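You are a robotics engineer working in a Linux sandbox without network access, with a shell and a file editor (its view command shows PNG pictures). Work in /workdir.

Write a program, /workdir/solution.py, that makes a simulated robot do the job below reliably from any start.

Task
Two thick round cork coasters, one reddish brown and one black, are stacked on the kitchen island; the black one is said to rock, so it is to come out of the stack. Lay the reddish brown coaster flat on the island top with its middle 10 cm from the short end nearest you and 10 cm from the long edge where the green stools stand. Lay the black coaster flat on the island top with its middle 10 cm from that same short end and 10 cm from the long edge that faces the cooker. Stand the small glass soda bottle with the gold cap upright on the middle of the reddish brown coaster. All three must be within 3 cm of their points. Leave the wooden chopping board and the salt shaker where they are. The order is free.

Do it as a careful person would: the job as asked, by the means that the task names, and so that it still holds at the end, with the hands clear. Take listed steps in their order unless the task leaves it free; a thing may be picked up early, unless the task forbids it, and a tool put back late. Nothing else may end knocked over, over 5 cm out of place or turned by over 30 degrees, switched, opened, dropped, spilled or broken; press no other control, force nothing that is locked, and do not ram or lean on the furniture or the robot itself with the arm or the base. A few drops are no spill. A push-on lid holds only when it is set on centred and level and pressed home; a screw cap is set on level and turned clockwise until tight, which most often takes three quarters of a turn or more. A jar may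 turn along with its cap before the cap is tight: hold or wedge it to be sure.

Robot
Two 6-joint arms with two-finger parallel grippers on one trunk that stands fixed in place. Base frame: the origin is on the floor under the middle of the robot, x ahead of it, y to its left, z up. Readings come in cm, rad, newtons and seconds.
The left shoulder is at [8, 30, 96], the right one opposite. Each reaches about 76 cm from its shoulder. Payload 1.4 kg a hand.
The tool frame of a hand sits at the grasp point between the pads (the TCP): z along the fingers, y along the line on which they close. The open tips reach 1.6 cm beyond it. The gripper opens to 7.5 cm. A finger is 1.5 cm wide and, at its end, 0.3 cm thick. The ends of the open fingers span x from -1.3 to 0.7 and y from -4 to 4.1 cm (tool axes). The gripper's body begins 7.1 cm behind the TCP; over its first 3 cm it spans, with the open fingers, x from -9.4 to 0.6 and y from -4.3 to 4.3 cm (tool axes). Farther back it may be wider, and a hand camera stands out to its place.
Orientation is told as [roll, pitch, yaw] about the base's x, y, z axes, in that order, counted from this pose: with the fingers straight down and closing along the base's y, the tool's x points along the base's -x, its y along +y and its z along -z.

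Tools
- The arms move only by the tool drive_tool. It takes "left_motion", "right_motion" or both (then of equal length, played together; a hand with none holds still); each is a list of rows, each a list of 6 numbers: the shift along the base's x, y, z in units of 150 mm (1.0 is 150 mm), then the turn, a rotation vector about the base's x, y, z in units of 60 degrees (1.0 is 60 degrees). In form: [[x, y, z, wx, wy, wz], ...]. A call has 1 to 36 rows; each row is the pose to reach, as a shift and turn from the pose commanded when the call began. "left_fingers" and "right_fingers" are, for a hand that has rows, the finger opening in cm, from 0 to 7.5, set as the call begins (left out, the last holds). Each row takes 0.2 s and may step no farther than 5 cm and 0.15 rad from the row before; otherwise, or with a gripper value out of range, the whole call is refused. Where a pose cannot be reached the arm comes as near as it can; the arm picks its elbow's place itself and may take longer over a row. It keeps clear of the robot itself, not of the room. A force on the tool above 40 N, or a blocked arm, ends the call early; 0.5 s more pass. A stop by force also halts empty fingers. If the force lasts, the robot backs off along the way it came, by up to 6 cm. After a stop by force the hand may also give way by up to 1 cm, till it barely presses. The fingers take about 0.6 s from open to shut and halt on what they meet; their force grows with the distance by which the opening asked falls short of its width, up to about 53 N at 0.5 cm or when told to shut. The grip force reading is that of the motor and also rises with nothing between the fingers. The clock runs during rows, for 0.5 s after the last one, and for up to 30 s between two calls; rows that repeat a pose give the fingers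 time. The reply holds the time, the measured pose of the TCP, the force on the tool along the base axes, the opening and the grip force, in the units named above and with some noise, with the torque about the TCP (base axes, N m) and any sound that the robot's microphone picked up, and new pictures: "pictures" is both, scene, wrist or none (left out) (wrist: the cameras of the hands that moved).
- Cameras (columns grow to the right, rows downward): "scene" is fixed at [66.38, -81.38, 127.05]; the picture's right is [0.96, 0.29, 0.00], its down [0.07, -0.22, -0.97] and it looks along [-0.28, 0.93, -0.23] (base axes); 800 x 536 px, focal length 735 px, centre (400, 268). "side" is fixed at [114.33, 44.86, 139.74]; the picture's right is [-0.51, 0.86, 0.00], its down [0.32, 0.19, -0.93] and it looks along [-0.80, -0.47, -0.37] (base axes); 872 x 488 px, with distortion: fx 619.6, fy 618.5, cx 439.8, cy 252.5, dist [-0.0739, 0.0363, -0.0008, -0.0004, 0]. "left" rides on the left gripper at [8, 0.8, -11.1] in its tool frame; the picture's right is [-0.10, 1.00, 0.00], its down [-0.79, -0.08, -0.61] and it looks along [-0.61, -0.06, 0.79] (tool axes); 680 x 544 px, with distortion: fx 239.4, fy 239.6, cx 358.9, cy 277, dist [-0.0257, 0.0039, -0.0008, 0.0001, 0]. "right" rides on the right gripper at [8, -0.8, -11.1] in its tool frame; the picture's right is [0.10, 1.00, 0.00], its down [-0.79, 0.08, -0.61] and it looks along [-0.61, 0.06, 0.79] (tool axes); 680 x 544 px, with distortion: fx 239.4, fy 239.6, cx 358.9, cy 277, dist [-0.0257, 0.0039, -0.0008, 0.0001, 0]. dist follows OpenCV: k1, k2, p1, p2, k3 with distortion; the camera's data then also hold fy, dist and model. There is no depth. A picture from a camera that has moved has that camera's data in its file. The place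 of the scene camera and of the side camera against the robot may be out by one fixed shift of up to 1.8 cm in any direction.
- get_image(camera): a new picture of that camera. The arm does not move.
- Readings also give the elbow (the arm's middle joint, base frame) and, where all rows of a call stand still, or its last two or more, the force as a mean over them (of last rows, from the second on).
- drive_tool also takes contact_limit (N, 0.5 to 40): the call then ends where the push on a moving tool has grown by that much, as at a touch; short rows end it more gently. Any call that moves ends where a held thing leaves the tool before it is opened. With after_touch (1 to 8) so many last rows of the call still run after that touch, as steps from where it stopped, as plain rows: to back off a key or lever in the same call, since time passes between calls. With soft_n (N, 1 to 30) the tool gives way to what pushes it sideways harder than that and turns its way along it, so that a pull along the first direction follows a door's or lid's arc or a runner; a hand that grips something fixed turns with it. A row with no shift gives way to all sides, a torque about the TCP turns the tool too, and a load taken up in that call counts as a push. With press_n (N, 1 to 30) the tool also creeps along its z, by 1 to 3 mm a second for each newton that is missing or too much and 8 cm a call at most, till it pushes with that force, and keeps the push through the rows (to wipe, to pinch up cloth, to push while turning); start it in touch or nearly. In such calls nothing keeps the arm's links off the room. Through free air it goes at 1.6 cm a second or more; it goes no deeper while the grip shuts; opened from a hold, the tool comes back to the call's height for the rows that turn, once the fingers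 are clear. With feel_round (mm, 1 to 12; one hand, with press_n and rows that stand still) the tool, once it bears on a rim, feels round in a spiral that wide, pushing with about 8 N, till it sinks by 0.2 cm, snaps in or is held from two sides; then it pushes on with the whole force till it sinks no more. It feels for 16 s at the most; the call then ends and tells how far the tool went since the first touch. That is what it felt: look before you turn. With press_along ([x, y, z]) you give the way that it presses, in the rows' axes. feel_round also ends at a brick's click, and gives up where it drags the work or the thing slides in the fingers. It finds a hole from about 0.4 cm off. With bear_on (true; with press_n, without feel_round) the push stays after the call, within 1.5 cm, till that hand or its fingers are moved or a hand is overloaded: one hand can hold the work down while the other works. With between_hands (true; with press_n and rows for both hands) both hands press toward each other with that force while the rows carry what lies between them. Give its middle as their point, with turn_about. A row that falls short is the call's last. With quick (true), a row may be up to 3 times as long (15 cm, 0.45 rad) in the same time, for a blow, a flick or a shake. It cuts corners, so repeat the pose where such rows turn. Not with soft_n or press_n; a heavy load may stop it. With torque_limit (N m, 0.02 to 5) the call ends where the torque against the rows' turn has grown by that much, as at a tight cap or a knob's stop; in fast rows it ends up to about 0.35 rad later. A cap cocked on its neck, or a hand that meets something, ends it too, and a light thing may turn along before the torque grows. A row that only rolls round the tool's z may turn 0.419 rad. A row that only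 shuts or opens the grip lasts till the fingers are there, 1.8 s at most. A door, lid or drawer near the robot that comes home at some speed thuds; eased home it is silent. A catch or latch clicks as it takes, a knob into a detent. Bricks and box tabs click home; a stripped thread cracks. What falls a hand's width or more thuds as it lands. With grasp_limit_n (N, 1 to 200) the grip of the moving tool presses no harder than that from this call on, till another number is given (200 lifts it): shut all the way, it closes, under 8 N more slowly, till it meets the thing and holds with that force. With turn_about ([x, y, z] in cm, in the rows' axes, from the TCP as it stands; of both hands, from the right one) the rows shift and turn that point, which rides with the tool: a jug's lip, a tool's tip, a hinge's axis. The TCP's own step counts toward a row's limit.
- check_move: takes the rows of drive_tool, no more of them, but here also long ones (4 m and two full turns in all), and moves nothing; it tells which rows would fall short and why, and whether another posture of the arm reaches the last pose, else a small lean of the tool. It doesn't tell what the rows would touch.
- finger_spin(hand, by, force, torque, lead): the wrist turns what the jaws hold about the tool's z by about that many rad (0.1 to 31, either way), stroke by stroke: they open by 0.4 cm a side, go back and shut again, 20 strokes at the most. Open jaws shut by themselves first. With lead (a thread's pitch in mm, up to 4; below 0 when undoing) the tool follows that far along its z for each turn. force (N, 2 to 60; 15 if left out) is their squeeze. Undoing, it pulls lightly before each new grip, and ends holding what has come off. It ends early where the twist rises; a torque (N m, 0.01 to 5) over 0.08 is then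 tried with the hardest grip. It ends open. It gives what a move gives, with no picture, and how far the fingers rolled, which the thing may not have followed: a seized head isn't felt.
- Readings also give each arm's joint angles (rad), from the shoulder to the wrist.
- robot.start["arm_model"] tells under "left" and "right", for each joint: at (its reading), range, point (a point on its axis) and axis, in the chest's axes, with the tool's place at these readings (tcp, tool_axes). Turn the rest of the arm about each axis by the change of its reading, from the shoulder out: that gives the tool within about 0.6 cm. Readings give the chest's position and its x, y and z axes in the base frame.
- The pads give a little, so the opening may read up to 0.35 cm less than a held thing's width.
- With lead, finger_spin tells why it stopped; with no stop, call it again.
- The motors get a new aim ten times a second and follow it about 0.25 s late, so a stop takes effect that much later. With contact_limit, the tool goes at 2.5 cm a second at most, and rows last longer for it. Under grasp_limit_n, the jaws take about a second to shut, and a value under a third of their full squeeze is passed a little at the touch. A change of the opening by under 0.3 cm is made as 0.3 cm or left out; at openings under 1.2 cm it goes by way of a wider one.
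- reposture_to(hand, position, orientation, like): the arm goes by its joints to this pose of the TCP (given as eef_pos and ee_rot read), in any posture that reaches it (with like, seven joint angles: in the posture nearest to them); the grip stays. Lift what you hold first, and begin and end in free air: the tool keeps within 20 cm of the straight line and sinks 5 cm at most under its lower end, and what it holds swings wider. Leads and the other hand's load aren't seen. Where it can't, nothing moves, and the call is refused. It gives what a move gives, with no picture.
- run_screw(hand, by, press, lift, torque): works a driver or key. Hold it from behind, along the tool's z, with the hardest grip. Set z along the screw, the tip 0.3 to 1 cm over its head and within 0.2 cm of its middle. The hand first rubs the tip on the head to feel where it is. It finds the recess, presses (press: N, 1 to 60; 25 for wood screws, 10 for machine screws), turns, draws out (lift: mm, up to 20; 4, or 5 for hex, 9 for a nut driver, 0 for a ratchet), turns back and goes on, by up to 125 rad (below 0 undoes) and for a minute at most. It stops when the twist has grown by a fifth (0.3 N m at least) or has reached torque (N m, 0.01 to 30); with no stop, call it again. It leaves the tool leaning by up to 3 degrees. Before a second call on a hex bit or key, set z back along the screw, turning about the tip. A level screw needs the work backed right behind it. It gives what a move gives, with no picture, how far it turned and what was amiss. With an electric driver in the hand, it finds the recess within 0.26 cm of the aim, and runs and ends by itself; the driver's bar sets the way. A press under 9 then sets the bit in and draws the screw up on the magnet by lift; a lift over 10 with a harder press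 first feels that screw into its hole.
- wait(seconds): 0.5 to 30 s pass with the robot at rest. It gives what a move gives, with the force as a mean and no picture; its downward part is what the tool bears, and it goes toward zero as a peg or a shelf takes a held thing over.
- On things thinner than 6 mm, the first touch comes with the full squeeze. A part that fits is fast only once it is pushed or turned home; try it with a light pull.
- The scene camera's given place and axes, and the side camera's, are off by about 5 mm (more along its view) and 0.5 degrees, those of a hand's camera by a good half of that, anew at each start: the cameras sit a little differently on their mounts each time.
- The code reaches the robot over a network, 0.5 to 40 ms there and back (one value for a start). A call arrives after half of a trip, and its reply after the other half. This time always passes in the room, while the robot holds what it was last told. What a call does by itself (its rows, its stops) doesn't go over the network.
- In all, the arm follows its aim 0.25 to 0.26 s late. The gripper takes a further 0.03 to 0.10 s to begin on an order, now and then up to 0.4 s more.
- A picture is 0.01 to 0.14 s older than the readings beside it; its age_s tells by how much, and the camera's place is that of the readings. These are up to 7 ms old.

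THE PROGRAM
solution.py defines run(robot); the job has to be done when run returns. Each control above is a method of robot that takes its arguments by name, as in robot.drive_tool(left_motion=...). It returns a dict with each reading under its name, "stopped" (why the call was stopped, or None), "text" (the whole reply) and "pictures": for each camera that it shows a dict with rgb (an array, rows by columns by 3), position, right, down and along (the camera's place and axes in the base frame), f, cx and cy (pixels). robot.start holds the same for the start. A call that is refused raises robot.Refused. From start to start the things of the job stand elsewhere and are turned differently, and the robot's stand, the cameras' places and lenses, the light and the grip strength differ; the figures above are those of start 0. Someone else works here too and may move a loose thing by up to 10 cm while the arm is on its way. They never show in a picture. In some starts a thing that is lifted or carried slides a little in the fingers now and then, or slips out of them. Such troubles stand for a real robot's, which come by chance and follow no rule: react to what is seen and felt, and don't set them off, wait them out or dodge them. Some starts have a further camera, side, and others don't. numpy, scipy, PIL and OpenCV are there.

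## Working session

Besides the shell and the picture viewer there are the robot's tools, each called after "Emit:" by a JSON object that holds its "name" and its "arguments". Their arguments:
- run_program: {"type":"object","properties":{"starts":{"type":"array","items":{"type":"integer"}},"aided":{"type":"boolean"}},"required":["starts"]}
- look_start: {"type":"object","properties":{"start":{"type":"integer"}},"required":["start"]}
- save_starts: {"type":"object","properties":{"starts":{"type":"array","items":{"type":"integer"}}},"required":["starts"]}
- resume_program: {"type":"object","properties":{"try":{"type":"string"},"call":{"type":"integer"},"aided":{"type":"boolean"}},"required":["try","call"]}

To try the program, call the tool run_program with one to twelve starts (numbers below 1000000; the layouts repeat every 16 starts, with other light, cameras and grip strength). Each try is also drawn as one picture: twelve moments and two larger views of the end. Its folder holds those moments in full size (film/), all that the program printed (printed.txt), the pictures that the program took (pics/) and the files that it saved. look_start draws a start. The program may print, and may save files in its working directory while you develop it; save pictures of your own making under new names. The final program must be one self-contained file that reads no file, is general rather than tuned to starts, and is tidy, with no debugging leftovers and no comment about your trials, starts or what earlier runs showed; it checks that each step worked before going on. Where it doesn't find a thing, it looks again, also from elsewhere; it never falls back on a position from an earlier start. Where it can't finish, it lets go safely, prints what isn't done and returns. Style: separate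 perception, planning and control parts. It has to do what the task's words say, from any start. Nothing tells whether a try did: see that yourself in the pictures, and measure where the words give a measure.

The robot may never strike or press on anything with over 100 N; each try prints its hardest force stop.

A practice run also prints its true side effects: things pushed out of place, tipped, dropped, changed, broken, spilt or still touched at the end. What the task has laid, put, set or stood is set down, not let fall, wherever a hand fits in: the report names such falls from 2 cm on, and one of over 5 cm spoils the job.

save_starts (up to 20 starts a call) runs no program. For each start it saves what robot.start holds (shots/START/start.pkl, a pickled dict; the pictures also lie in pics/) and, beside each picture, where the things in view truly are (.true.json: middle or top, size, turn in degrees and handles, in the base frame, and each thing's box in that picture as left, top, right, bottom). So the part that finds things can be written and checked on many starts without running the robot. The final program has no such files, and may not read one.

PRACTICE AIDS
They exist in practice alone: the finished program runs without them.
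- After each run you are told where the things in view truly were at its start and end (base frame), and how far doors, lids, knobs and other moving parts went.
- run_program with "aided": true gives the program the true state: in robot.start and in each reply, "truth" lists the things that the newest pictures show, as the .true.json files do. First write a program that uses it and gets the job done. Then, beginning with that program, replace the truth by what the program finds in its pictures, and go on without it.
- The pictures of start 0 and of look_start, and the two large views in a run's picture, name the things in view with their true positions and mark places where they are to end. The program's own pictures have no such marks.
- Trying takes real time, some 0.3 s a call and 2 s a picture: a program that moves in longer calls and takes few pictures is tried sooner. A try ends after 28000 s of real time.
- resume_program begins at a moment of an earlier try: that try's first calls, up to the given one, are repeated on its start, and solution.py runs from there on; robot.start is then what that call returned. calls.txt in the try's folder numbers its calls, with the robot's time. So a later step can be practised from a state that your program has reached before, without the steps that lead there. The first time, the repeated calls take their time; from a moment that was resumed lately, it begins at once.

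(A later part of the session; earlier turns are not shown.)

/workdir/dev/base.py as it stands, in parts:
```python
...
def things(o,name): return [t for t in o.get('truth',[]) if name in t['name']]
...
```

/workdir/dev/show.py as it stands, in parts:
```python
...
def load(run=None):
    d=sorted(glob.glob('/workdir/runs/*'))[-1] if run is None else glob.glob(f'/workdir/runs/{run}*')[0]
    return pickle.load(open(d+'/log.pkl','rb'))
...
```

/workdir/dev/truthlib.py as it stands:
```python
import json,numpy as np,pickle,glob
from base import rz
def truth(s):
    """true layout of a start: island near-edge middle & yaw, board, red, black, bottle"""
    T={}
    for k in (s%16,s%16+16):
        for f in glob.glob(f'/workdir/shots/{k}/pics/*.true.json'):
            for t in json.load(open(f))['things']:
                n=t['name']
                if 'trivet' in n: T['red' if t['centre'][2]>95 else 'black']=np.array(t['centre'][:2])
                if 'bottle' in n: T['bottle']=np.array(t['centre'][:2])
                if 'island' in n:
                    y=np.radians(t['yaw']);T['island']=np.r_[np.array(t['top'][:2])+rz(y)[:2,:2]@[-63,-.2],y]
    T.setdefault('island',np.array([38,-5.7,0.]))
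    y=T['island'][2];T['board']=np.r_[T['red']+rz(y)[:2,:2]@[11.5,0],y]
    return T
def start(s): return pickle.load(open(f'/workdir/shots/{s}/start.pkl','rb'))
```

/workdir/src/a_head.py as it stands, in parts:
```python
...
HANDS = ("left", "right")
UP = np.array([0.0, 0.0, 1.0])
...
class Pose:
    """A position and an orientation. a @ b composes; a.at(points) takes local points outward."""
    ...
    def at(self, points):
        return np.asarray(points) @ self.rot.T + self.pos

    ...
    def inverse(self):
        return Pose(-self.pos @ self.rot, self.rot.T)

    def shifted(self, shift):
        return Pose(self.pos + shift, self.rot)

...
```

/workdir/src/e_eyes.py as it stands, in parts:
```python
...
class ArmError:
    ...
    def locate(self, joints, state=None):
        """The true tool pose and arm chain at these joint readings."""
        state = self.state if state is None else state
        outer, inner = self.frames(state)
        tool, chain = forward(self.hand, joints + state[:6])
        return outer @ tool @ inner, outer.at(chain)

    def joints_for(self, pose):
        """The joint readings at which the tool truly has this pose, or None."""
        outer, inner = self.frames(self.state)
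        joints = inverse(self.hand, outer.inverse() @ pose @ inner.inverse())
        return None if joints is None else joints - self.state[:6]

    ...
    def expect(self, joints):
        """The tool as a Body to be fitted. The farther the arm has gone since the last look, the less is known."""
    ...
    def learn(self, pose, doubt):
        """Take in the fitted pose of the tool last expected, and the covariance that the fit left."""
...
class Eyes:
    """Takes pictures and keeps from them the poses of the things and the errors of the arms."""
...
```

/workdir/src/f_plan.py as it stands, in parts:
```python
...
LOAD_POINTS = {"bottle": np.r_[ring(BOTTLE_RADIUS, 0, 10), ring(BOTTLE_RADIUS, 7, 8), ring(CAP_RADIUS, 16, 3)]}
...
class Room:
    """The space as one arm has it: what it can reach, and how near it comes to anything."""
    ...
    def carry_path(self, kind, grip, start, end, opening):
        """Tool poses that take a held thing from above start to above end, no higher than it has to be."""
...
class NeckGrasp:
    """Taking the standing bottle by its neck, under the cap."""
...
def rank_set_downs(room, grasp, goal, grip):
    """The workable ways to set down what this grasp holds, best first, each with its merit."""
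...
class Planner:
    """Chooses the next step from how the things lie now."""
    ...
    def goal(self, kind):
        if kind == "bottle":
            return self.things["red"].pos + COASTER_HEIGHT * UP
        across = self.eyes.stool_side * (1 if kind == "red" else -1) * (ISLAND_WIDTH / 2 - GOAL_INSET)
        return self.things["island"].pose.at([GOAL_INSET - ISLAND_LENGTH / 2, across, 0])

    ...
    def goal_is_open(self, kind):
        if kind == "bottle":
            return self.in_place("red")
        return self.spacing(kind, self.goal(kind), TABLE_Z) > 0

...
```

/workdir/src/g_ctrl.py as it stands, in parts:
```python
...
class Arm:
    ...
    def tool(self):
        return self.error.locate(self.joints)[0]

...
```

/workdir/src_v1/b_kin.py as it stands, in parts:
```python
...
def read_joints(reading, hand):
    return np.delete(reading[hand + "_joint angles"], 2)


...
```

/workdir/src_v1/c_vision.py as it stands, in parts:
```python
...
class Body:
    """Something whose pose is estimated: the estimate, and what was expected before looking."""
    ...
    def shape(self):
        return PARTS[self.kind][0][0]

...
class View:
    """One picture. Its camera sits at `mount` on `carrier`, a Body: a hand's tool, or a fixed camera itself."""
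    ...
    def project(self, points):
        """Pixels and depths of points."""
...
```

Emit:
{"name": "run_program", "arguments": {"starts": [40,34,36,37,38,39,41,42,43,44,47,48], "aided": true}}

```text
start 40: the program ran to its end; ended at 192 s after 146 calls; force stops 0; side effects: none; picture: runs/010_start40/film.png
truly, at the start (base frame, cm): cork trivet middle [58.3, -0.7, 96.4], turned -180.0 degrees; island top top [96.0, -0.5, 90.0], turned 0.0 degrees; cork trivet middle [59.3, -2.4, 94.0], turned 180.0 degrees; amber soda bottle middle [76.9, 27.2, 98.2], turned 172.0 degrees; right stool seat middle [60.9, 25.8, 74.7], slid to 13.5 (shut 0.0, open 14.0)
truly, at the end (base frame, cm): cork trivet middle [43.3, 23.9, 91.2], turned -174.0 degrees; island top top [96.0, -0.5, 90.0], turned 0.0 degrees; cork trivet middle [43.4, -25.8, 91.2], turned 157.0 degrees; amber soda bottle middle [43.7, 24.0, 100.7], turned 173.0 degrees
truly, parts that move: right stool seat slides from 0 (shut) to 140 (open) mm: 135 at the start, 135 to 135 on the way, 135 at the end
All three are in place.

start 34: the program ran to its end; ended at 178 s after 130 calls; force stops 0; side effects: none; picture: runs/010_start34/film.png
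truly, at the start (base frame, cm): cork trivet middle [45.2, -5.7, 96.4], turned -180.0 degrees; island top top [101.0, -5.5, 90.0], turned 0.0 degrees; cork trivet middle [46.2, -7.4, 94.0], turned -180.0 degrees; amber soda bottle middle [65.4, 19.7, 98.2], turned 19.0 degrees; chopping board middle [56.7, -5.7, 91.4], turned 180.0 degrees; right stool seat middle [65.9, 20.8, 74.7], slid to 13.5 (shut 0.0, open 14.0)
truly, at the end (base frame, cm): cork trivet middle [48.9, 19.1, 91.2], turned -176.0 degrees; island top top [101.0, -5.5, 90.0], turned 0.0 degrees; cork trivet middle [48.5, -30.6, 91.2], turned 165.0 degrees; amber soda bottle middle [49.0, 19.1, 100.6], turned 20.0 degrees
truly, parts that move: right stool seat slides from 0 (shut) to 140 (open) mm: 135 at the start, 135 to 135 on the way, 135 at the end
All three are in place.

start 36: the program ran to its end; ended at 190 s after 139 calls; force stops 0; side effects: none; picture: runs/010_start36/film.png
truly, at the start (base frame, cm): cork trivet middle [63.8, -0.7, 96.4], turned -180.0 degrees; island top top [101.0, -0.5, 90.0], turned 0.0 degrees; cork trivet middle [64.8, -2.4, 94.0], turned 180.0 degrees; amber soda bottle middle [77.1, 29.9, 98.2], turned -33.0 degrees; right stool seat middle [65.9, 25.8, 74.7], slid to 13.5 (shut 0.0, open 14.0)
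truly, at the end (base frame, cm): cork trivet middle [48.8, 23.8, 91.2], turned 179.0 degrees; island top top [101.0, -0.5, 90.0], turned 0.0 degrees; cork trivet middle [48.5, -25.7, 91.2], turned 168.0 degrees; amber soda bottle middle [48.4, 23.8, 100.6], turned -33.0 degrees
truly, parts that move: right stool seat slides from 0 (shut) to 140 (open) mm: 135 at the start, 135 to 135 on the way, 135 at the end
All three are in place.

start 37: the program ran to its end; ended at 178 s after 135 calls; force stops 0; side effects: none; picture: runs/010_start37/film.png
truly, at the start (base frame, cm): cork trivet middle [58.6, -5.7, 96.4], turned -180.0 degrees; cork trivet middle [59.6, -7.4, 94.0], turned -180.0 degrees; amber soda bottle middle [74.2, 22.4, 98.2], turned 84.0 degrees; right stool seat middle [65.9, 20.8, 74.7], slid to 13.5 (shut 0.0, open 14.0)
truly, at the end (base frame, cm): cork trivet middle [48.7, 19.0, 91.2], turned -176.0 degrees; island top top [101.0, -5.5, 90.0], turned 0.0 degrees; cork trivet middle [48.8, -30.7, 91.2], turned 169.0 degrees; amber soda bottle middle [48.6, 18.3, 100.7], turned 83.0 degrees
truly, parts that move: right stool seat slides from 0 (shut) to 140 (open) mm: 135 at the start, 135 to 135 on the way, 135 at the end
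All three are in place.

start 38: the program ran to its end; ended at 183 s after 136 calls; force stops 0; side effects: none; picture: runs/010_start38/film.png
truly, at the start (base frame, cm): cork trivet middle [49.5, 2.4, 96.4], turned -180.0 degrees; island top top [101.0, -0.5, 90.0], turned 0.0 degrees; cork trivet middle [50.5, 0.7, 94.0], turned -180.0 degrees; amber soda bottle middle [72.9, 25.5, 98.2], turned 47.0 degrees; right stool seat middle [65.9, 25.8, 74.7], slid to 13.5 (shut 0.0, open 14.0); chopping board middle [61.0, 2.4, 91.4], turned 180.0 degrees
truly, at the end (base frame, cm): cork trivet middle [48.8, 24.0, 91.2], turned 179.0 degrees; island top top [101.0, -0.5, 90.0], turned 0.0 degrees; cork trivet middle [48.5, -25.6, 91.2], turned 170.0 degrees; amber soda bottle middle [48.6, 23.7, 100.7], turned 48.0 degrees
truly, parts that move: right stool seat slides from 0 (shut) to 140 (open) mm: 135 at the start, 135 to 135 on the way, 135 at the end
All three are in place.

start 39: the program ran to its end; ended at 185 s after 136 calls; force stops 0; side effects: none; picture: runs/010_start39/film.png
truly, at the start (base frame, cm): cork trivet middle [45.7, 4.3, 96.4], turned -180.0 degrees; island top top [101.0, 4.5, 90.0], turned 0.0 degrees; cork trivet middle [46.7, 2.6, 94.0], turned 180.0 degrees; amber soda bottle middle [69.2, 33.8, 98.2], turned -118.0 degrees; chopping board middle [57.2, 4.3, 91.4], turned 180.0 degrees; right stool seat middle [65.9, 30.8, 74.7], slid to 13.5 (shut 0.0, open 14.0)
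truly, at the end (base frame, cm): cork trivet middle [48.4, 29.0, 91.2], turned -170.0 degrees; island top top [101.0, 4.5, 90.0], turned 0.0 degrees; cork trivet middle [48.7, -20.6, 91.2], turned 168.0 degrees; amber soda bottle middle [48.7, 28.8, 100.7], turned -118.0 degrees
truly, parts that move: right stool seat slides from 0 (shut) to 140 (open) mm: 135 at the start, 135 to 135 on the way, 135 at the end
All three are in place.

start 41: the program ran to its end; ended at 184 s after 136 calls; force stops 0; side effects: none; picture: runs/010_start41/film.png
truly, at the start (base frame, cm): cork trivet middle [53.1, 9.3, 96.4], turned -180.0 degrees; cork trivet middle [54.1, 7.6, 94.0], turned 180.0 degrees; amber soda bottle middle [76.6, 31.0, 98.2], turned 60.0 degrees; right stool seat middle [65.9, 35.8, 74.7], slid to 13.5 (shut 0.0, open 14.0); chopping board middle [64.6, 9.3, 91.4], turned 180.0 degrees
truly, at the end (base frame, cm): cork trivet middle [48.3, 33.7, 91.2], turned -174.0 degrees; island top top [101.0, 9.5, 90.0], turned 0.0 degrees; cork trivet middle [48.8, -15.6, 91.2], turned -178.0 degrees; amber soda bottle middle [48.3, 34.2, 100.7], turned 60.0 degrees
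truly, parts that move: right stool seat slides from 0 (shut) to 140 (open) mm: 135 at the start, 135 to 135 on the way, 135 at the end
All three are in place.

start 42: the program ran to its end; ended at 182 s after 141 calls; force stops 0; side effects: none; picture: runs/010_start42/film.png
truly, at the start (base frame, cm): cork trivet middle [55.8, -0.7, 96.4], turned -180.0 degrees; island top top [96.0, -0.5, 90.0], turned 0.0 degrees; cork trivet middle [56.8, -2.4, 94.0], turned -180.0 degrees; amber soda bottle middle [65.1, 23.2, 98.2], turned -137.0 degrees; right stool seat middle [60.9, 25.8, 74.7], slid to 13.5 (shut 0.0, open 14.0)
truly, at the end (base frame, cm): cork trivet middle [43.8, 23.9, 91.2], turned -176.0 degrees; island top top [96.0, -0.5, 90.0], turned 0.0 degrees; cork trivet middle [43.7, -25.8, 91.2], turned 158.0 degrees; amber soda bottle middle [43.8, 23.7, 100.7], turned -137.0 degrees
truly, parts that move: right stool seat slides from 0 (shut) to 140 (open) mm: 135 at the start, 135 to 135 on the way, 135 at the end
All three are in place.

start 43: the program ran to its end; ended at 181 s after 131 calls; force stops 0; side effects: none; picture: runs/010_start43/film.png
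truly, at the start (base frame, cm): cork trivet middle [44.9, -0.7, 96.4], turned -180.0 degrees; island top top [101.0, -0.5, 90.0], turned 0.0 degrees; cork trivet middle [45.9, -2.4, 94.0], turned -180.0 degrees; amber soda bottle middle [65.3, 26.0, 98.2], turned -147.0 degrees; right stool seat middle [65.9, 25.8, 74.7], slid to 13.5 (shut 0.0, open 14.0); chopping board middle [56.4, -0.7, 91.4], turned -180.0 degrees
truly, at the end (base frame, cm): cork trivet middle [48.4, 24.3, 91.2], turned -173.0 degrees; island top top [101.0, -0.5, 90.0], turned 0.0 degrees; cork trivet middle [48.3, -25.6, 91.2], turned 160.0 degrees; amber soda bottle middle [48.7, 24.6, 100.7], turned -146.0 degrees
truly, parts that move: right stool seat slides from 0 (shut) to 140 (open) mm: 135 at the start, 135 to 135 on the way, 135 at the end
All three are in place.

start 44: the program ran to its end; ended at 262 s after 197 calls; force stops 0; side effects: none; picture: runs/010_start44/film.png
truly, at the start (base frame, cm): cork trivet middle [62.0, 4.3, 96.4], turned -180.0 degrees; cork trivet middle [63.0, 2.6, 94.0], turned -180.0 degrees; amber soda bottle middle [68.1, 31.2, 98.2], turned -160.0 degrees; right stool seat middle [65.9, 30.8, 74.7], slid to 13.5 (shut 0.0, open 14.0)
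truly, at the end (base frame, cm): cork trivet middle [48.8, 28.4, 91.2], turned -178.0 degrees; island top top [101.0, 4.5, 90.0], turned 0.0 degrees; cork trivet middle [48.5, -20.5, 91.2], turned 172.0 degrees; amber soda bottle middle [49.3, 28.3, 100.7], turned -159.0 degrees
truly, parts that move: right stool seat slides from 0 (shut) to 140 (open) mm: 135 at the start, 135 to 135 on the way, 135 at the end
All three are in place.

start 47: the program ran to its end; ended at 183 s after 141 calls; force stops 0; side effects: none; picture: runs/010_start47/film.png
truly, at the start (base frame, cm): cork trivet middle [60.5, -0.7, 96.4], turned -180.0 degrees; island top top [101.0, -0.5, 90.0], turned 0.0 degrees; cork trivet middle [61.5, -2.4, 94.0], turned 180.0 degrees; amber soda bottle middle [79.5, 30.3, 98.2], turned -6.0 degrees; right stool seat middle [65.9, 25.8, 74.7], slid to 13.5 (shut 0.0, open 14.0)
truly, at the end (base frame, cm): cork trivet middle [48.6, 23.8, 91.2], turned -180.0 degrees; island top top [101.0, -0.5, 90.0], turned 0.0 degrees; cork trivet middle [48.4, -25.8, 91.2], turned 178.0 degrees; amber soda bottle middle [48.6, 23.7, 100.7], turned -7.0 degrees
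truly, parts that move: right stool seat slides from 0 (shut) to 140 (open) mm: 135 at the start, 135 to 135 on the way, 135 at the end
All three are in place.

start 48: the program ran to its end; ended at 280 s after 217 calls; force stops 0; side effects: none; picture: runs/010_start48/film.png
truly, at the start (base frame, cm): cork trivet middle [46.0, -5.7, 96.4], turned -180.0 degrees; island top top [101.0, -5.5, 90.0], turned 0.0 degrees; cork trivet middle [47.0, -7.4, 94.0], turned -180.0 degrees; amber soda bottle middle [74.5, 13.6, 98.2], turned -2.0 degrees; chopping board middle [57.5, -5.7, 91.4], turned 180.0 degrees; right stool seat middle [65.9, 20.8, 74.7], slid to 13.5 (shut 0.0, open 14.0)
truly, at the end (base frame, cm): cork trivet middle [48.1, 19.1, 91.2], turned 179.0 degrees; island top top [101.0, -5.5, 90.0], turned 0.0 degrees; cork trivet middle [48.3, -30.6, 91.2], turned 155.0 degrees; amber soda bottle middle [48.4, 19.3, 100.7], turned -7.0 degrees
truly, parts that move: right stool seat slides from 0 (shut) to 140 (open) mm: 135 at the start, 135 to 135 on the way, 135 at the end
there is no way to set the bottle down
the left arm stopped: stopped in row 6 (left hand): the held thing left the tool; the commanded pose is now the measured one
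All three are in place.
```

```bash
cd /workdir; grep -E '^(PLAN|FIND|TROUBLE)' runs/010_start44/log.txt | cut -c1-200; echo; grep -E '^L' runs/010_start44/log.txt | cut -c1-270 | sed 's/scene:[0-9.]*//; s/side:[0-9.]*//' | tail -22
```

```text
PLAN red RimPinch goal [48.5 29.3 90. ] {'hand': 'left', 'azimuth': -45.0, 'roll': -90.0, 'dip': 5.0, 'depth': 2.0} 1s
PLAN black RimPinch goal [ 48.7 -20.7  90. ] {'hand': 'right', 'azimuth': 0.0, 'roll': -90.0, 'dip': 17.0, 'depth': 2.4} 2s
PLAN bottle NeckGrasp goal [48.9 29.3 92.4] {'hand': 'left', 'azimuth': -40.0, 'dip': 10.0} 1s
PLAN red Slide goal [48.5 29.3 90. ] {'hand': 'left', 'place': array([48.5, 29.3, 90. ]), 'swing': 0.0, 'dip': 55.0, 'roll': 0.0} 0s
PLAN bottle NeckGrasp goal [49.2 28.7 92.4] {'hand': 'left', 'azimuth': -40.0, 'dip': 10.0} 1s

L7 left:0.65(0.2,0.4)  | red[48.3 29.  93.2]t11m0.88 black[63.7  2.4 92.8]t0m0.83 bottle[68.4 31.6 90. ]t0m0.61 | TRUE ambe[68.1, 31.2, 98.2]t0 cork[48.3, 28.7, 94.2]t11 cork[63.2, 2.4, 94.0]t0
L8 left:0.84(0.4,0.7) right:0.88(0.2,0.3)   | red[48.8 29.3 90. ]t0m0.94 black[63.8  2.4 92.8]t0m0.87 bottle[68.5 31.4 90. ]t0m0.68 | TRUE ambe[68.1, 31.2, 98.2]t0 cork[48.5, 29.0, 91.2]t0 cork[63.2, 2.4, 94.0]t0
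L9 right:0.89(1.0,1.1)  | red[48.7 29.5 90. ]t0m0.94 black[63.9  2.4 92.8]t0m0.89 bottle[68.6 31.6 90. ]t0m0.74 | TRUE ambe[68.1, 31.2, 98.2]t0 cork[48.5, 29.0, 91.2]t0 cork[63.2, 2.4, 94.0]t0
L10 right:0.87(0.5,0.1)  | red[48.8 29.5 90. ]t0m0.92 black[63.8  2.5 92.8]t0m0.87 bottle[68.6 31.7 90. ]t0m0.71 | TRUE ambe[68.1, 31.2, 98.2]t0 cork[48.5, 29.0, 91.2]t0 cork[63.2, 2.4, 94.0]t0
L11 right:0.89(0.2,0.3)  | red[48.7 29.6 90. ]t0m0.89 black[63.8  1.8 95.4]t2m0.85 bottle[68.5 31.8 90. ]t0m0.70 | TRUE ambe[68.1, 31.2, 98.2]t0 cork[48.5, 29.0, 91.2]t0 cork[63.3, 1.7, 96.5]t1
L12 right:0.82(0.3,0.3)  | red[48.7 29.5 90. ]t0m0.92 black[57.1 -7.1 95.1]t6m0.78 bottle[68.4 31.9 90. ]t0m0.72 | TRUE ambe[68.1, 31.2, 98.2]t0 cork[48.5, 29.0, 91.2]t0 cork[56.8, -7.1, 96.3]t6
L13 right:0.85(0.4,0.3)  | red[48.7 29.6 90. ]t0m0.91 black[ 48.9 -21.   94.1]t11m0.69 bottle[68.3 32.  90. ]t0m0.72 | TRUE ambe[68.1, 31.2, 98.2]t0 cork[48.5, -20.9, 95.1]t11 cork[48.5, 29.0, 91.2]t0
L14 left:0.86(0.1,0.2) right:0.85(0.6,0.1)   | red[48.9 29.3 90. ]t0m0.94 black[ 49.1 -20.7  90. ]t0m0.75 bottle[68.6 31.5 90. ]t0m0.68 | TRUE ambe[68.1, 31.2, 98.2]t0 cork[48.5, -20.5, 91.2]t0 cork[48.5, 29.0, 91.2]t0
L15 left:0.62(0.3,0.5)  | red[48.8 29.4 90. ]t0m0.86 black[ 48.9 -20.7  90. ]t0m0.63 bottle[68.6 31.5 90. ]t0m0.66 | TRUE ambe[68.1, 31.2, 98.2]t0 cork[48.5, -20.5, 91.2]t0 cork[48.5, 29.0, 91.2]t0
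L16 left:0.54(0.2,0.4)  | red[48.8 29.4 90. ]t0m0.75 black[ 48.9 -20.7  90. ]t0m0.63 bottle[68.5 31.5 90. ]t0m0.64 | TRUE ambe[68.1, 31.2, 98.2]t0 cork[48.5, -20.5, 91.2]t0 cork[48.5, 29.0, 91.2]t0
L17 left:0.59(0.3,0.2)  | red[48.7 29.5 90. ]t0m0.92 black[ 48.9 -20.6  90. ]t0m0.69 bottle[67.5 31.4 90.8]t2m0.62 | TRUE ambe[66.9, 31.6, 98.3]t2 cork[48.5, -20.5, 91.2]t0 cork[48.5, 29.0, 91.2]t0
L18 left:0.68(0.2,0.2)  | red[44.5 28.7 90. ]t0m0.88 black[ 48.9 -20.7  90. ]t0m0.66 bottle[55.3 31.1 91. ]t7m0.62 | TRUE ambe[55.7, 30.9, 98.4]t4 cork[44.5, 28.2, 91.2]t0 cork[48.5, -20.5, 91.2]t0
L19 left:0.66(0.2,0.4)  | red[44.3 28.7 90. ]t0m0.91 black[ 48.9 -20.6  90. ]t0m0.75 bottle[70.  30.1 91.7]t4m0.61 | TRUE ambe[68.3, 31.0, 99.0]t9 cork[44.2, 28.2, 91.2]t0 cork[48.5, -20.5, 91.2]t0
L20 left:0.86(0.4,1.0) right:0.85(0.1,0.1)   | red[44.5 28.5 90. ]t0m0.93 black[ 49.1 -20.7  90. ]t0m0.75 bottle[69.5 30.7 90. ]t0m0.68 | TRUE ambe[69.1, 30.5, 98.3]t0 cork[44.2, 28.2, 91.2]t0 cork[48.5, -20.5, 91.2]t0
L21 left:0.85(0.1,0.4)  | red[44.5 28.3 90. ]t0m0.89 black[ 49.  -20.8  90. ]t0m0.72 bottle[69.7 30.6 90. ]t0m0.69 | TRUE ambe[69.1, 30.5, 98.3]t0 cork[44.2, 28.2, 91.2]t0 cork[48.5, -20.5, 91.2]t0
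L22 left:0.85(0.1,0.5) right:0.84(0.0,0.1)   | red[49.2 28.7 90. ]t0m0.94 black[ 49.1 -20.7  90. ]t0m0.76 bottle[69.6 30.7 90. ]t0m0.67 | TRUE ambe[69.1, 30.5, 98.3]t0 cork[48.5, -20.5, 91.2]t0 cork[48.8, 28.4, 91.2]t0
L23 left:0.62(0.2,0.6)  | red[48.9 28.8 90. ]t0m0.92 black[ 48.9 -20.7  90. ]t0m0.62 bottle[69.6 30.8 90. ]t0m0.65 | TRUE ambe[69.1, 30.5, 98.3]t0 cork[48.5, -20.5, 91.2]t0 cork[48.8, 28.4, 91.2]t0
L24 left:0.50(0.4,0.4)  | red[48.9 28.9 90. ]t0m0.76 black[ 48.9 -20.6  90. ]t0m0.60 bottle[69.5 30.9 90. ]t0m0.65 | TRUE ambe[69.1, 30.5, 98.3]t0 cork[48.5, -20.5, 91.2]t0 cork[48.8, 28.4, 91.2]t0
L25 left:0.59(0.2,0.4)  | red[48.9 28.8 90. ]t0m0.93 black[ 48.9 -20.7  90. ]t0m0.73 bottle[68.6 31.  91.4]t2m0.74 | TRUE ambe[68.4, 30.6, 99.5]t1 cork[48.5, -20.5, 91.2]t0 cork[48.8, 28.4, 91.2]t0
L26 left:0.75(0.2,0.4)  | red[48.9 28.9 90. ]t0m0.94 black[ 48.9 -20.6  90. ]t0m0.62 bottle[57.  29.8 95.9]t1m0.70 | TRUE ambe[56.7, 29.2, 103.9]t2 cork[48.5, -20.5, 91.2]t0 cork[48.8, 28.4, 91.2]t0
L27 left:0.72(0.1,0.2)  | red[49.  28.9 90. ]t0m0.92 black[ 48.9 -20.6  90. ]t0m0.68 bottle[49.2 29.2 95.2]t1m0.72 | TRUE ambe[48.7, 28.6, 103.1]t4 cork[48.5, -20.5, 91.2]t0 cork[48.8, 28.4, 91.2]t0
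L28 left:0.84(0.2,0.5) right:0.84(0.1,0.1)   | red[49.1 28.7 90. ]t0m0.91 black[ 49.1 -20.7  90. ]t0m0.75 bottle[49.6 28.6 92.4]t0m0.66 | TRUE ambe[49.3, 28.3, 100.7]t0 cork[48.5, -20.5, 91.2]t0 cork[48.8, 28.4, 91.2]t0
```

```bash
cd /workdir; n=$(grep -n 'PLAN bottle' runs/010_start48/log.txt | head -1 | cut -d: -f1); tail -n +$n runs/010_start48/log.txt | sed 's/cork\[[^]]*\]t[0-9]*//g; s/red\[[^b]*//; s/black\[[^]]*\]t0m[0-9.]*//' | cut -c1-200 | head -60
```

```text
PLAN bottle NeckGrasp goal [49.2 18.8 92.4] {'hand': 'left', 'azimuth': -40.0, 'dip': 10.0} 1s
#98 134 l travel<pick_up n13 p[ 66.4  20.6 107.6] dip10 e[-0.3  0.2  0.8]1.1 f[-1. -0.  2.] w7.5 
L14 left:0.74(0.2,0.5) scene:0.72 |  bottle[75.2 13.4 90. ]t0m0.65 | TRUE ambe[74.5, 13.6, 98.2]t0  
#102 138 l move<pick_up n6 p[ 70.3  17.1 103.2] dip11 e[-0.3 -0.1 -0.6]1.1 f[-12.   1.  -0.] w7.5 
L15 left:0.67(0.2,0.1) scene:0.74 |  bottle[75.1 13.5 90. ]t0m0.65 | TRUE ambe[74.5, 13.6, 98.2]t0  
#106 142 l move<reach<pick_up n11 p[ 73.9  14.7 104.3] dip9 e[0.2 0.  0.5]1.3 f[-9.  0. -1.] w7.5 
#107 144 l move<reach<pick_up n3 p[ 73.9  14.6 103.8] dip10 e[ 0.2  0.  -0. ]0.2 f[-12.   1.  -2.] w7.5 
#108 145 l move<reach<pick_up n5 p[ 75.   13.6 103.8] dip10 e[-0.1  0.1  0. ]0.3 f[-9.  1. -2.] w7.5 
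#109 147 l set_fingers<pick_up n4 p[ 75.   13.5 103.8] dip10 e[ 0.  -0.1 -0. ]0.1 f[-4.  1. -1.] w2.91 
#110 148 l move<reach<pick_up n5 p[ 74.9  13.8 103.8] dip11 e[ 0.5 -0.3 -1.7]0.7 f[ 6. -0. -1.] w2.91 
#111 150 l move<reach<pick_up n5 p[ 74.4  14.1 104. ] dip12 e[-0.1  0.  -1.6]2.5 f[ 2. -2. -3.] w2.91 
#112 152 l move<reach<pick_up n5 p[ 74.1  14.  104.1] dip13 e[-0.4  0.  -1.5]3.8 f[ 1. -1. -4.] w2.91 
#113 153 l move<reach<pick_up n5 p[ 74.5  13.9 106.6] dip9 e[ 0.1 -0.1  1. ]1.4 f[ 7. -1.  0.] w2.94 
#114 154 l move<reach<pick_up n4 p[ 74.5  14.  106.4] dip9 e[ 0.  -0.   0.9]1.6 f[-2. -0. -4.] w2.94 
#115 156 l move<reach<pick_up n3 p[ 74.3  13.9 106.4] dip9 e[-0.1 -0.1  0.8]0.9 f[-15.   1.  -6.] w2.94 
#116 157 l move<reach<pick_up n3 p[ 74.3  13.9 106.4] dip10 e[-0.1 -0.   0.8]0.8 f[-8. -0. -2.] w2.94 
L16 left:0.75(0.1,0.3) scene:0.75 |  bottle[73.2 13.6 90.2]t3m0.70 | TRUE ambe[73.0, 13.8, 98.3]t3  
TROUBLE there is no way to set the bottle down
L17 left:0.76(0.1,0.1) scene:0.75 |  bottle[73.1 13.8 90.2]t3m0.72 | TRUE ambe[73.0, 13.8, 98.3]t3  
#123 162 l move<deliver<recover n4 p[ 73.5  13.8 106.7] dip10 e[ 0.3  0.2 -1.8]1.3 f[17. -2.  2.] w2.94 
L18 left:0.75(0.3,0.3) scene:0.76 |  bottle[72.5 14.3 90.2]t2m0.71 | TRUE ambe[72.4, 14.0, 98.3]t2  
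#127 165 l move<reach<set_down n4 p[ 73.1  13.8 106.3] dip10 e[ 0.1  0.2 -0.9]1.7 f[ 9. -1. -2.] w2.94 
#128 166 l move<reach<set_down n4 p[ 73.   13.7 106.4] dip9 e[ 0.   0.1 -0.9]1.5 f[ 4.  0. -3.] w2.94 
#129 167 l move<reach<set_down n3 p[ 73.   13.8 106.5] dip9 e[ 0.   0.1 -0.8]1.4 f[ 8. -1. -2.] w2.94 
#130 168 l move<set_down<deliver n3 p[ 73.   13.5 106.4] dip8 e[ 0.  -0.   0.4]0.3 f[10. -2. -0.] w2.94 
#131 170 l relax<set_down<deliver n8 p[ 72.9  13.7 106.2] dip8 e[-0.2 -0.2  4.6]6.7 f[-7.  1. -0.] w2.94 
#132 173 l set_fingers<set_down<deliver n4 p[ 72.9  13.7 106.2] dip8 e[-0.   0.  -0.1]0.1 f[0. 0. 0.] w7.48 
#133 176 l move<set_down<deliver n12 p[ 69.4  16.4 105.4] dip9 e[ 0.2 -0.4 -0.8]1.0 f[ 7. -1.  1.] w7.48 
#134 178 l move<set_down<deliver n7 p[ 67.8  18.  112. ] dip8 e[ 0.1 -0.1 -0.2]0.4 f[-0. -1. -2.] w7.48 
#135 181 l travel<look_from<look_around n13 p[ 32.6  29.9 123.5] dip38 e[-0.   0.1  1.3]1.8 f[ 0. -3. -3.] w7.48 
L19 left:0.88(0.3,1.0) right:0.85(0.1,0.1) scene:0.71 side:0.49 |  bottle[72.9 13.5 90. ]t0m0.65 | TRUE ambe[72.3, 13.8, 98.3]t0  
PLAN bottle NeckGrasp goal [49.2 18.8 92.4] {'hand': 'left', 'azimuth': -50.0, 'dip': 10.0} 1s
#141 188 l travel<pick_up n13 p[ 65.5  22.4 107.4] dip11 e[-0.3  0.5  0.6]1.2 f[-1.  2.  1.] w7.48 
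L20 left:0.62(0.3,0.6) scene:0.73 |  bottle[72.7 13.9 90. ]t0m0.66 | TRUE ambe[72.3, 13.8, 98.3]t0  
#145 192 l move<pick_up n6 p[ 68.6  18.5 103.3] dip10 e[-0.2 -0.1 -0.4]0.8 f[-7.  1. -0.] w7.48 
L21 left:0.52(0.1,0.0) scene:0.75 |  bottle[72.7 14.  90. ]t0m0.61 | TRUE ambe[72.3, 13.8, 98.3]t0  
#149 197 l move<reach<pick_up n11 p[ 71.8  15.3 104.2] dip9 e[0.3 0.  0.4]0.7 f[-12.   1.  -3.] w7.48 
#150 198 l move<reach<pick_up n3 p[ 71.7  15.4 103.7] dip10 e[ 0.1 -0.  -0.2]0.2 f[3. 0. 2.] w7.48 
#151 199 l move<reach<pick_up n5 p[ 72.6  14.  104. ] dip10 e[-0.1  0.   0.2]0.3 f[-9.  2. -2.] w7.48 
#152 201 l set_fingers<pick_up n4 p[ 72.7  14.  104. ] dip10 e[ 0.1 -0.  -0. ]0.4 f[1. 0. 2.] w2.91 
#153 202 l move<reach<pick_up n5 p[ 72.8  14.3 104.1] dip10 e[ 0.5 -0.3 -1.5]0.3 f[ 2.  0. -2.] w2.91 
#154 204 l move<reach<pick_up n5 p[ 72.1  14.6 104.2] dip12 e[-0.1 -0.1 -1.5]2.3 f[ 2. -1. -3.] w2.91 
#155 205 l move<reach<pick_up n4 p[ 72.   14.7 104.2] dip12 e[-0.2  0.1 -1.4]2.9 f[ 4. -0. -3.] w2.91 
#156 207 l move<reach<pick_up n5 p[ 71.9  14.5 104.6] dip12 e[-0.3 -0.1 -1. ]2.7 f[ 8. -0. -2.] w2.91 
#157 208 l move<reach<pick_up n4 p[ 72.3  14.6 105.2] dip10 e[ 0.  -0.  -0.3]0.7 f[ 3. -0. -3.] w2.91 
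L22 left:0.59(0.3,0.4) scene:0.77 |  bottle[72.3 13.9 91.2]t2m0.79 | TRUE ambe[71.8, 13.8, 99.4]t2  
#161 212 l move<deliver n11 p[ 65.5  15.8 110.2] dip6 e[ 5.1 -1.3  2.2]6.2 f[ 1. -0.  0.] w0.0 stopped in row 6 (left hand): the held thing left the tool; the commanded pose is now the measured one
TROUBLE the left arm stopped: stopped in row 6 (left hand): the held thing left the tool; the commanded pose is now the measured one
FIND black [ 48.8 -31.1  90. ] -> [ 48.8 -31.1  90. ]
FIND bottle [67.2 15.  90.3] -> [69.2 14.7 90. ]
L23 left:0.62(0.2,0.4) right:0.87(0.1,0.1) scene:0.72 side:0.45 |  bottle[69.3 14.5 90. ]t0m0.61 | TRUE ambe[68.7, 14.6, 98.3]t0  
#167 218 l move<withdraw<recover n4 p[ 65.4  15.7 113.6] dip6 e[-0.1 -0.1  0. ]0.3 f[-4.  0. -2.] w0.0 
#168 222 l travel<look_from<look_around n13 p[ 33.1  29.6 122.3] dip38 e[ 0.3 -0.1  0.1]0.5 f[ 1. -1.  0.] w7.5 
L24 left:0.86(0.3,0.8) right:0.86(0.1,0.0) scene:0.71 side:0.46 |  bottle[69.3 14.3 90. ]t0m0.66 | TRUE ambe[68.7, 14.6, 98.3]t0  
PLAN bottle NeckGrasp goal [49.2 18.8 92.4] {'hand': 'left', 'azimuth': -55.0, 'dip': 10.0} 1s
#174 229 l travel<pick_up n12 p[ 62.6  23.7 107.5] dip10 e[-0.3  0.5  0.7]1.1 f[1. 1. 1.] w7.5 
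L25 left:0.56(0.3,0.7) scene:0.74 |  bottle[69.1 14.6 90. ]t0m0.70 | TRUE ambe[68.7, 14.6, 98.3]t0  
#178 232 l move<pick_up n6 p[ 65.4  19.4 103.4] dip10 e[-0.3 -0.1 -0.4]0.9 f[-6. -1. -1.] w7.5 
L26 left:0.46(0.3,0.2) scene:0.74 |  bottle[69.1 14.7 90. ]t0m0.67 | TRUE ambe[68.7, 14.6, 98.3]t0  
#182 237 l move<reach<pick_up n11 p[ 68.4  16.2 104. ] dip10 e[0.3 0.1 0.2]0.9 f[-8.  1. -1.] w7.5 
```

```bash
cd /workdir; n=$(grep -n '^L16' runs/010_start44/log.txt | head -1 | cut -d: -f1); tail -n +$n runs/010_start44/log.txt | sed 's/cork\[[^]]*\]t[0-9]*//g; s/red\[[^b]*//; s/black\[[^]]*\]t0m[0-9.]*//' | cut -c1-200 | head -22; for d in runs/009_* runs/010_*; do echo -n "$(basename $d) "; grep -E 'pick_up' $d/log.txt | grep -E 'w2\.[789]' | awk '{for(i=1;i<=NF;i++) if($i ~ /^w2/) printf "%s ", $i}'; echo; done
```

```text
L16 left:0.54(0.2,0.4) scene:0.82 |  bottle[68.5 31.5 90. ]t0m0.64 | TRUE ambe[68.1, 31.2, 98.2]t0  
#110 149 l move<reach<pick_up n11 p[ 67.4  32.8 104.2] dip9 e[0.3 0.1 0.4]1.1 f[-2. -0.  0.] w7.51 
#111 150 l move<reach<pick_up n3 p[ 67.3  32.7 104. ] dip10 e[0.1 0.  0.1]0.3 f[-1.  1.  0.] w7.51 
#112 151 l move<reach<pick_up n5 p[ 68.3  31.4 103.6] dip10 e[-0.2 -0.1 -0.2]0.3 f[-7. -1. -2.] w7.51 
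#113 152 l move<reach<pick_up n2 p[ 68.6  31.4 103.7] dip10 e[ 0.  -0.  -0.2]0.4 f[-6. -2. -2.] w7.51 
#114 154 l set_fingers<pick_up n4 p[ 68.6  31.5 103.7] dip10 e[ 0.1  0.1 -0. ]0.4 f[-4. -1.  0.] w2.86 
#115 156 l move<reach<pick_up n6 p[ 68.4  31.8 103.8] dip11 e[ 0.5 -0.2 -1.9]1.0 f[ 1. -1. -2.] w2.86 
#116 157 l move<reach<pick_up n6 p[ 67.7  32.1 103.9] dip12 e[-0.2  0.2 -1.7]3.6 f[ 6.  1. -2.] w2.86 
#117 159 l move<reach<pick_up n5 p[ 67.7  32.  106.4] dip10 e[-0.2  0.   0.8]0.3 f[4. 1. 0.] w2.86 
#118 160 l move<reach<pick_up n3 p[ 67.7  31.9 106.3] dip10 e[-0.2 -0.   0.7]0.2 f[ 0.  1. -0.] w2.86 
#119 161 l move<reach<pick_up n3 p[ 67.8  32.  106.3] dip9 e[-0.1  0.   0.7]0.7 f[-1. -1. -1.] w2.86 
#120 162 l move<reach<pick_up n3 p[ 67.8  31.9 106.3] dip9 e[-0.  -0.1  0.7]0.8 f[-6. -1. -0.] w2.86 
#121 163 l move<reach<pick_up n3 p[ 67.9  31.9 106.2] dip9 e[-0.  -0.1  0.7]0.9 f[-4. -1.  1.] w2.86 
L17 left:0.59(0.3,0.2) scene:0.86 |  bottle[67.5 31.4 90.8]t2m0.62 | TRUE ambe[66.9, 31.6, 98.3]t2  
#125 168 l move<deliver n11 p[ 56.9  31.  106.2] dip11 e[ 0.6  0.4 -3.3]4.0 f[ 5.  1. -2.] w2.86 
L18 left:0.68(0.2,0.2) scene:0.85 |  bottle[55.3 31.1 91. ]t7m0.62 | TRUE ambe[55.7, 30.9, 98.4]t4  
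#129 173 l move<deliver n13 p[ 69.   30.7 107.2] dip5 e[-0.4  0.1 -0. ]0.7 f[-8. -0. -4.] w2.75 
L19 left:0.66(0.2,0.4) scene:0.86 |  bottle[70.  30.1 91.7]t4m0.61 | TRUE ambe[68.3, 31.0, 99.0]t9  
#133 176 l move<reach<set_down n5 p[ 69.3  31.  106.8] dip8 e[-0.1  0.1  0.3]0.7 f[-7. -1. -4.] w2.75 
#134 178 l move<set_down<deliver n5 p[ 69.4  30.7 106.4] dip8 e[ 0.1 -0.1  1.3]1.2 f[2. 1. 1.] w2.75 
#135 180 l relax<set_down<deliver n8 p[ 69.4  30.7 106.3] dip8 e[ 0.5 -0.   1.2]3.5 f[0. 0. 0.] w2.75 
#136 181 l set_fingers<set_down<deliver n4 p[ 69.4  30.7 106.3] dip8 e[0.  0.1 0.1]0.1 f[ 1.  0. -0.] w7.51 
009_start32 w2.89 w2.89 w2.89 w2.89 w2.89 
009_start33 w2.87 w2.87 w2.87 w2.87 
009_start35 w2.91 w2.91 w2.91 w2.91 w2.91 
009_start40 
009_start45 w2.9 w2.9 w2.9 w2.9 
009_start46 w2.91 w2.91 w2.91 w2.91 w2.91 w2.91 
010_start34 w2.9 w2.9 w2.9 w2.9 w2.9 
010_start36 w2.89 w2.89 w2.89 w2.89 w2.89 
010_start37 w2.82 w2.82 w2.82 w2.82 w2.82 
010_start38 w2.85 w2.85 w2.85 w2.85 w2.85 
010_start39 w2.88 w2.88 w2.88 w2.88 w2.88 w2.88 
010_start40 
010_start41 w2.9 w2.9 w2.9 w2.9 w2.9 w2.9 
010_start42 w2.88 w2.88 w2.88 w2.88 w2.88 
010_start43 w2.92 w2.92 w2.92 w2.92 w2.92 
010_start44 w2.86 w2.86 w2.86 w2.86 w2.86 w2.86 w2.86 w2.86 w2.89 w2.89 w2.89 w2.89 w2.89 
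010_start47 w2.79 w2.79 w2.75 w2.75 w2.75 
010_start48 w2.91 w2.91 w2.91 w2.91 w2.94 w2.94 w2.94 w2.94 w2.91 w2.91 w2.91 w2.91 w2.91 w2.91 w2.91 w2.91 w2.91 w2.91 w2.91 
```

```bash
cd /workdir/dev; cat > t_dbg.py <<'EOF'
from lab import *
def restore(run,i):
    L=pickle.load(open(f'../runs/{run}/log.pkl','rb'));l=L[i]
    class R: start=start(0)
    E=Eyes(R);E.reading=l['reading'];E.things.update({k:Body(k,Pose(*v)) for k,v in l['things'].items()})
    for h in HANDS:
        for m in L[:i+1]:
            if h in m['cams']:
                E.errors[h].expect(read_joints(m['reading'],h));E.errors[h].learn(Pose(*m['cams'][h][:2]),np.diag([.01]*3+[1e-5]*3))
    return E
if __name__=='__main__':
    E=restore('010_start48',16);P=Planner(E);r=Room(E,'left');tool=E.errors['left'].locate(read_joints(E.reading,'left'))[0]
    grip=tool.inverse()@E.things['bottle'].pose;g=NeckGrasp('left',np.radians(-40),10);print(tool.pos,grip.pos,P.goal_is_open('bottle'),read_joints(E.reading,'left'))
    for m,rel in itertools.islice(rank_set_downs(r,g,P.goal('bottle'),grip),8):
        print(m,rel.down.pos,r.carry_path('bottle',grip,tool,rel.down,2.4) is not None)
    for z in (0,.5,1,1.5,2,3,4): q=r.error.joints_for(tool.shifted(z*UP));print(z,q)
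EOF
python3 t_dbg.py
```

```text
[ 74.21  13.9  106.4 ] [16.11 -0.98  2.12] True [ 0.11  1.03  0.58  0.17  1.   -0.13]
1.2 [ 49.42  18.73 108.66] True
1.173820061220085 [ 49.38  18.69 108.66] True
1.173820061220085 [ 49.46  18.77 108.66] True
1.14764012244017 [ 49.33  18.65 108.66] True
1.14764012244017 [ 49.49  18.82 108.66] True
1.1214601836602551 [ 49.29  18.62 108.66] True
1.1214601836602551 [ 49.52  18.86 108.66] True
1.0952802448803403 [ 49.24  18.6  108.66] True
0 [ 0.11  1.03  0.58  0.17  1.   -0.13]
0.5 [ 0.11  1.04  0.53  0.21  1.   -0.13]
1 [ 0.11  1.06  0.48  0.24  1.   -0.13]
1.5 [ 0.11  1.09  0.41  0.29  1.   -0.13]
2 None
3 None
4 None
```

```bash
cd /workdir/dev; cat > lk.py <<'EOF'
"""lk.py run idx[,idx] cams [zoomkind] : sheet of logged looks with fit dots"""
from lab import *
run=sys.argv[1];L=pickle.load(open(f'/workdir/runs/{run}/log.pkl','rb'));ims=[];zoom=sys.argv[4] if len(sys.argv)>4 else None
for i in map(int,sys.argv[2].split(',')):
    l=L[i]
    for n in sys.argv[3].split(','):
        if n not in l['pics']: continue
        c=dict(l['pics'][n]);c['rgb']=cv2.imdecode(c['rgb'],1);im=(255*(c['rgb'][...,::-1]/255.)**.75).astype(np.uint8);k=1;o=np.zeros(2)
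        if zoom and zoom in l['things']:
            cp=l['cams'][n];v=View(c,Body(n,Pose(*cp[:2])),Pose(*cp[2:]));px=v.project(Pose(*l['things'][zoom]).at(LOAD_POINTS[zoom]))[0]
            mid=(px.min(0)+px.max(0))/2;r=min(260,max(np.ptp(px,axis=0))*.65);o=mid-r;k=210/r
            im=cv2.warpAffine(im,np.array([[k,0,-k*o[0]],[0,k,-k*o[1]]]),(420,420),flags=cv2.INTER_CUBIC)
        for x,y,ok in l['dots'].get(n,[]): cv2.circle(im,tuple(((np.array([x,y])-o)*k*16).astype(int)),16,(0,255,0) if ok else (255,0,255),-1,cv2.LINE_AA,4)
        cv2.putText(im,f'{i} {n}',(5,15),0,.5,(0,255,255),1);ims.append(im)
h=max(i.shape[0] for i in ims);w=max(i.shape[1] for i in ims);cols=3 if w<500 else 2
ims=[cv2.copyMakeBorder(i,0,h-i.shape[0],0,w-i.shape[1],0) for i in ims];ims+=[ims[0]*0]*(-len(ims)%cols)
cv2.imwrite('/tmp/lk.png',np.vstack([np.hstack(ims[r:r+cols]) for r in range(0,len(ims),cols)]))
EOF
python3 lk.py 010_start44 17,18,26 left,scene bottle
```

```text
(no output)
```

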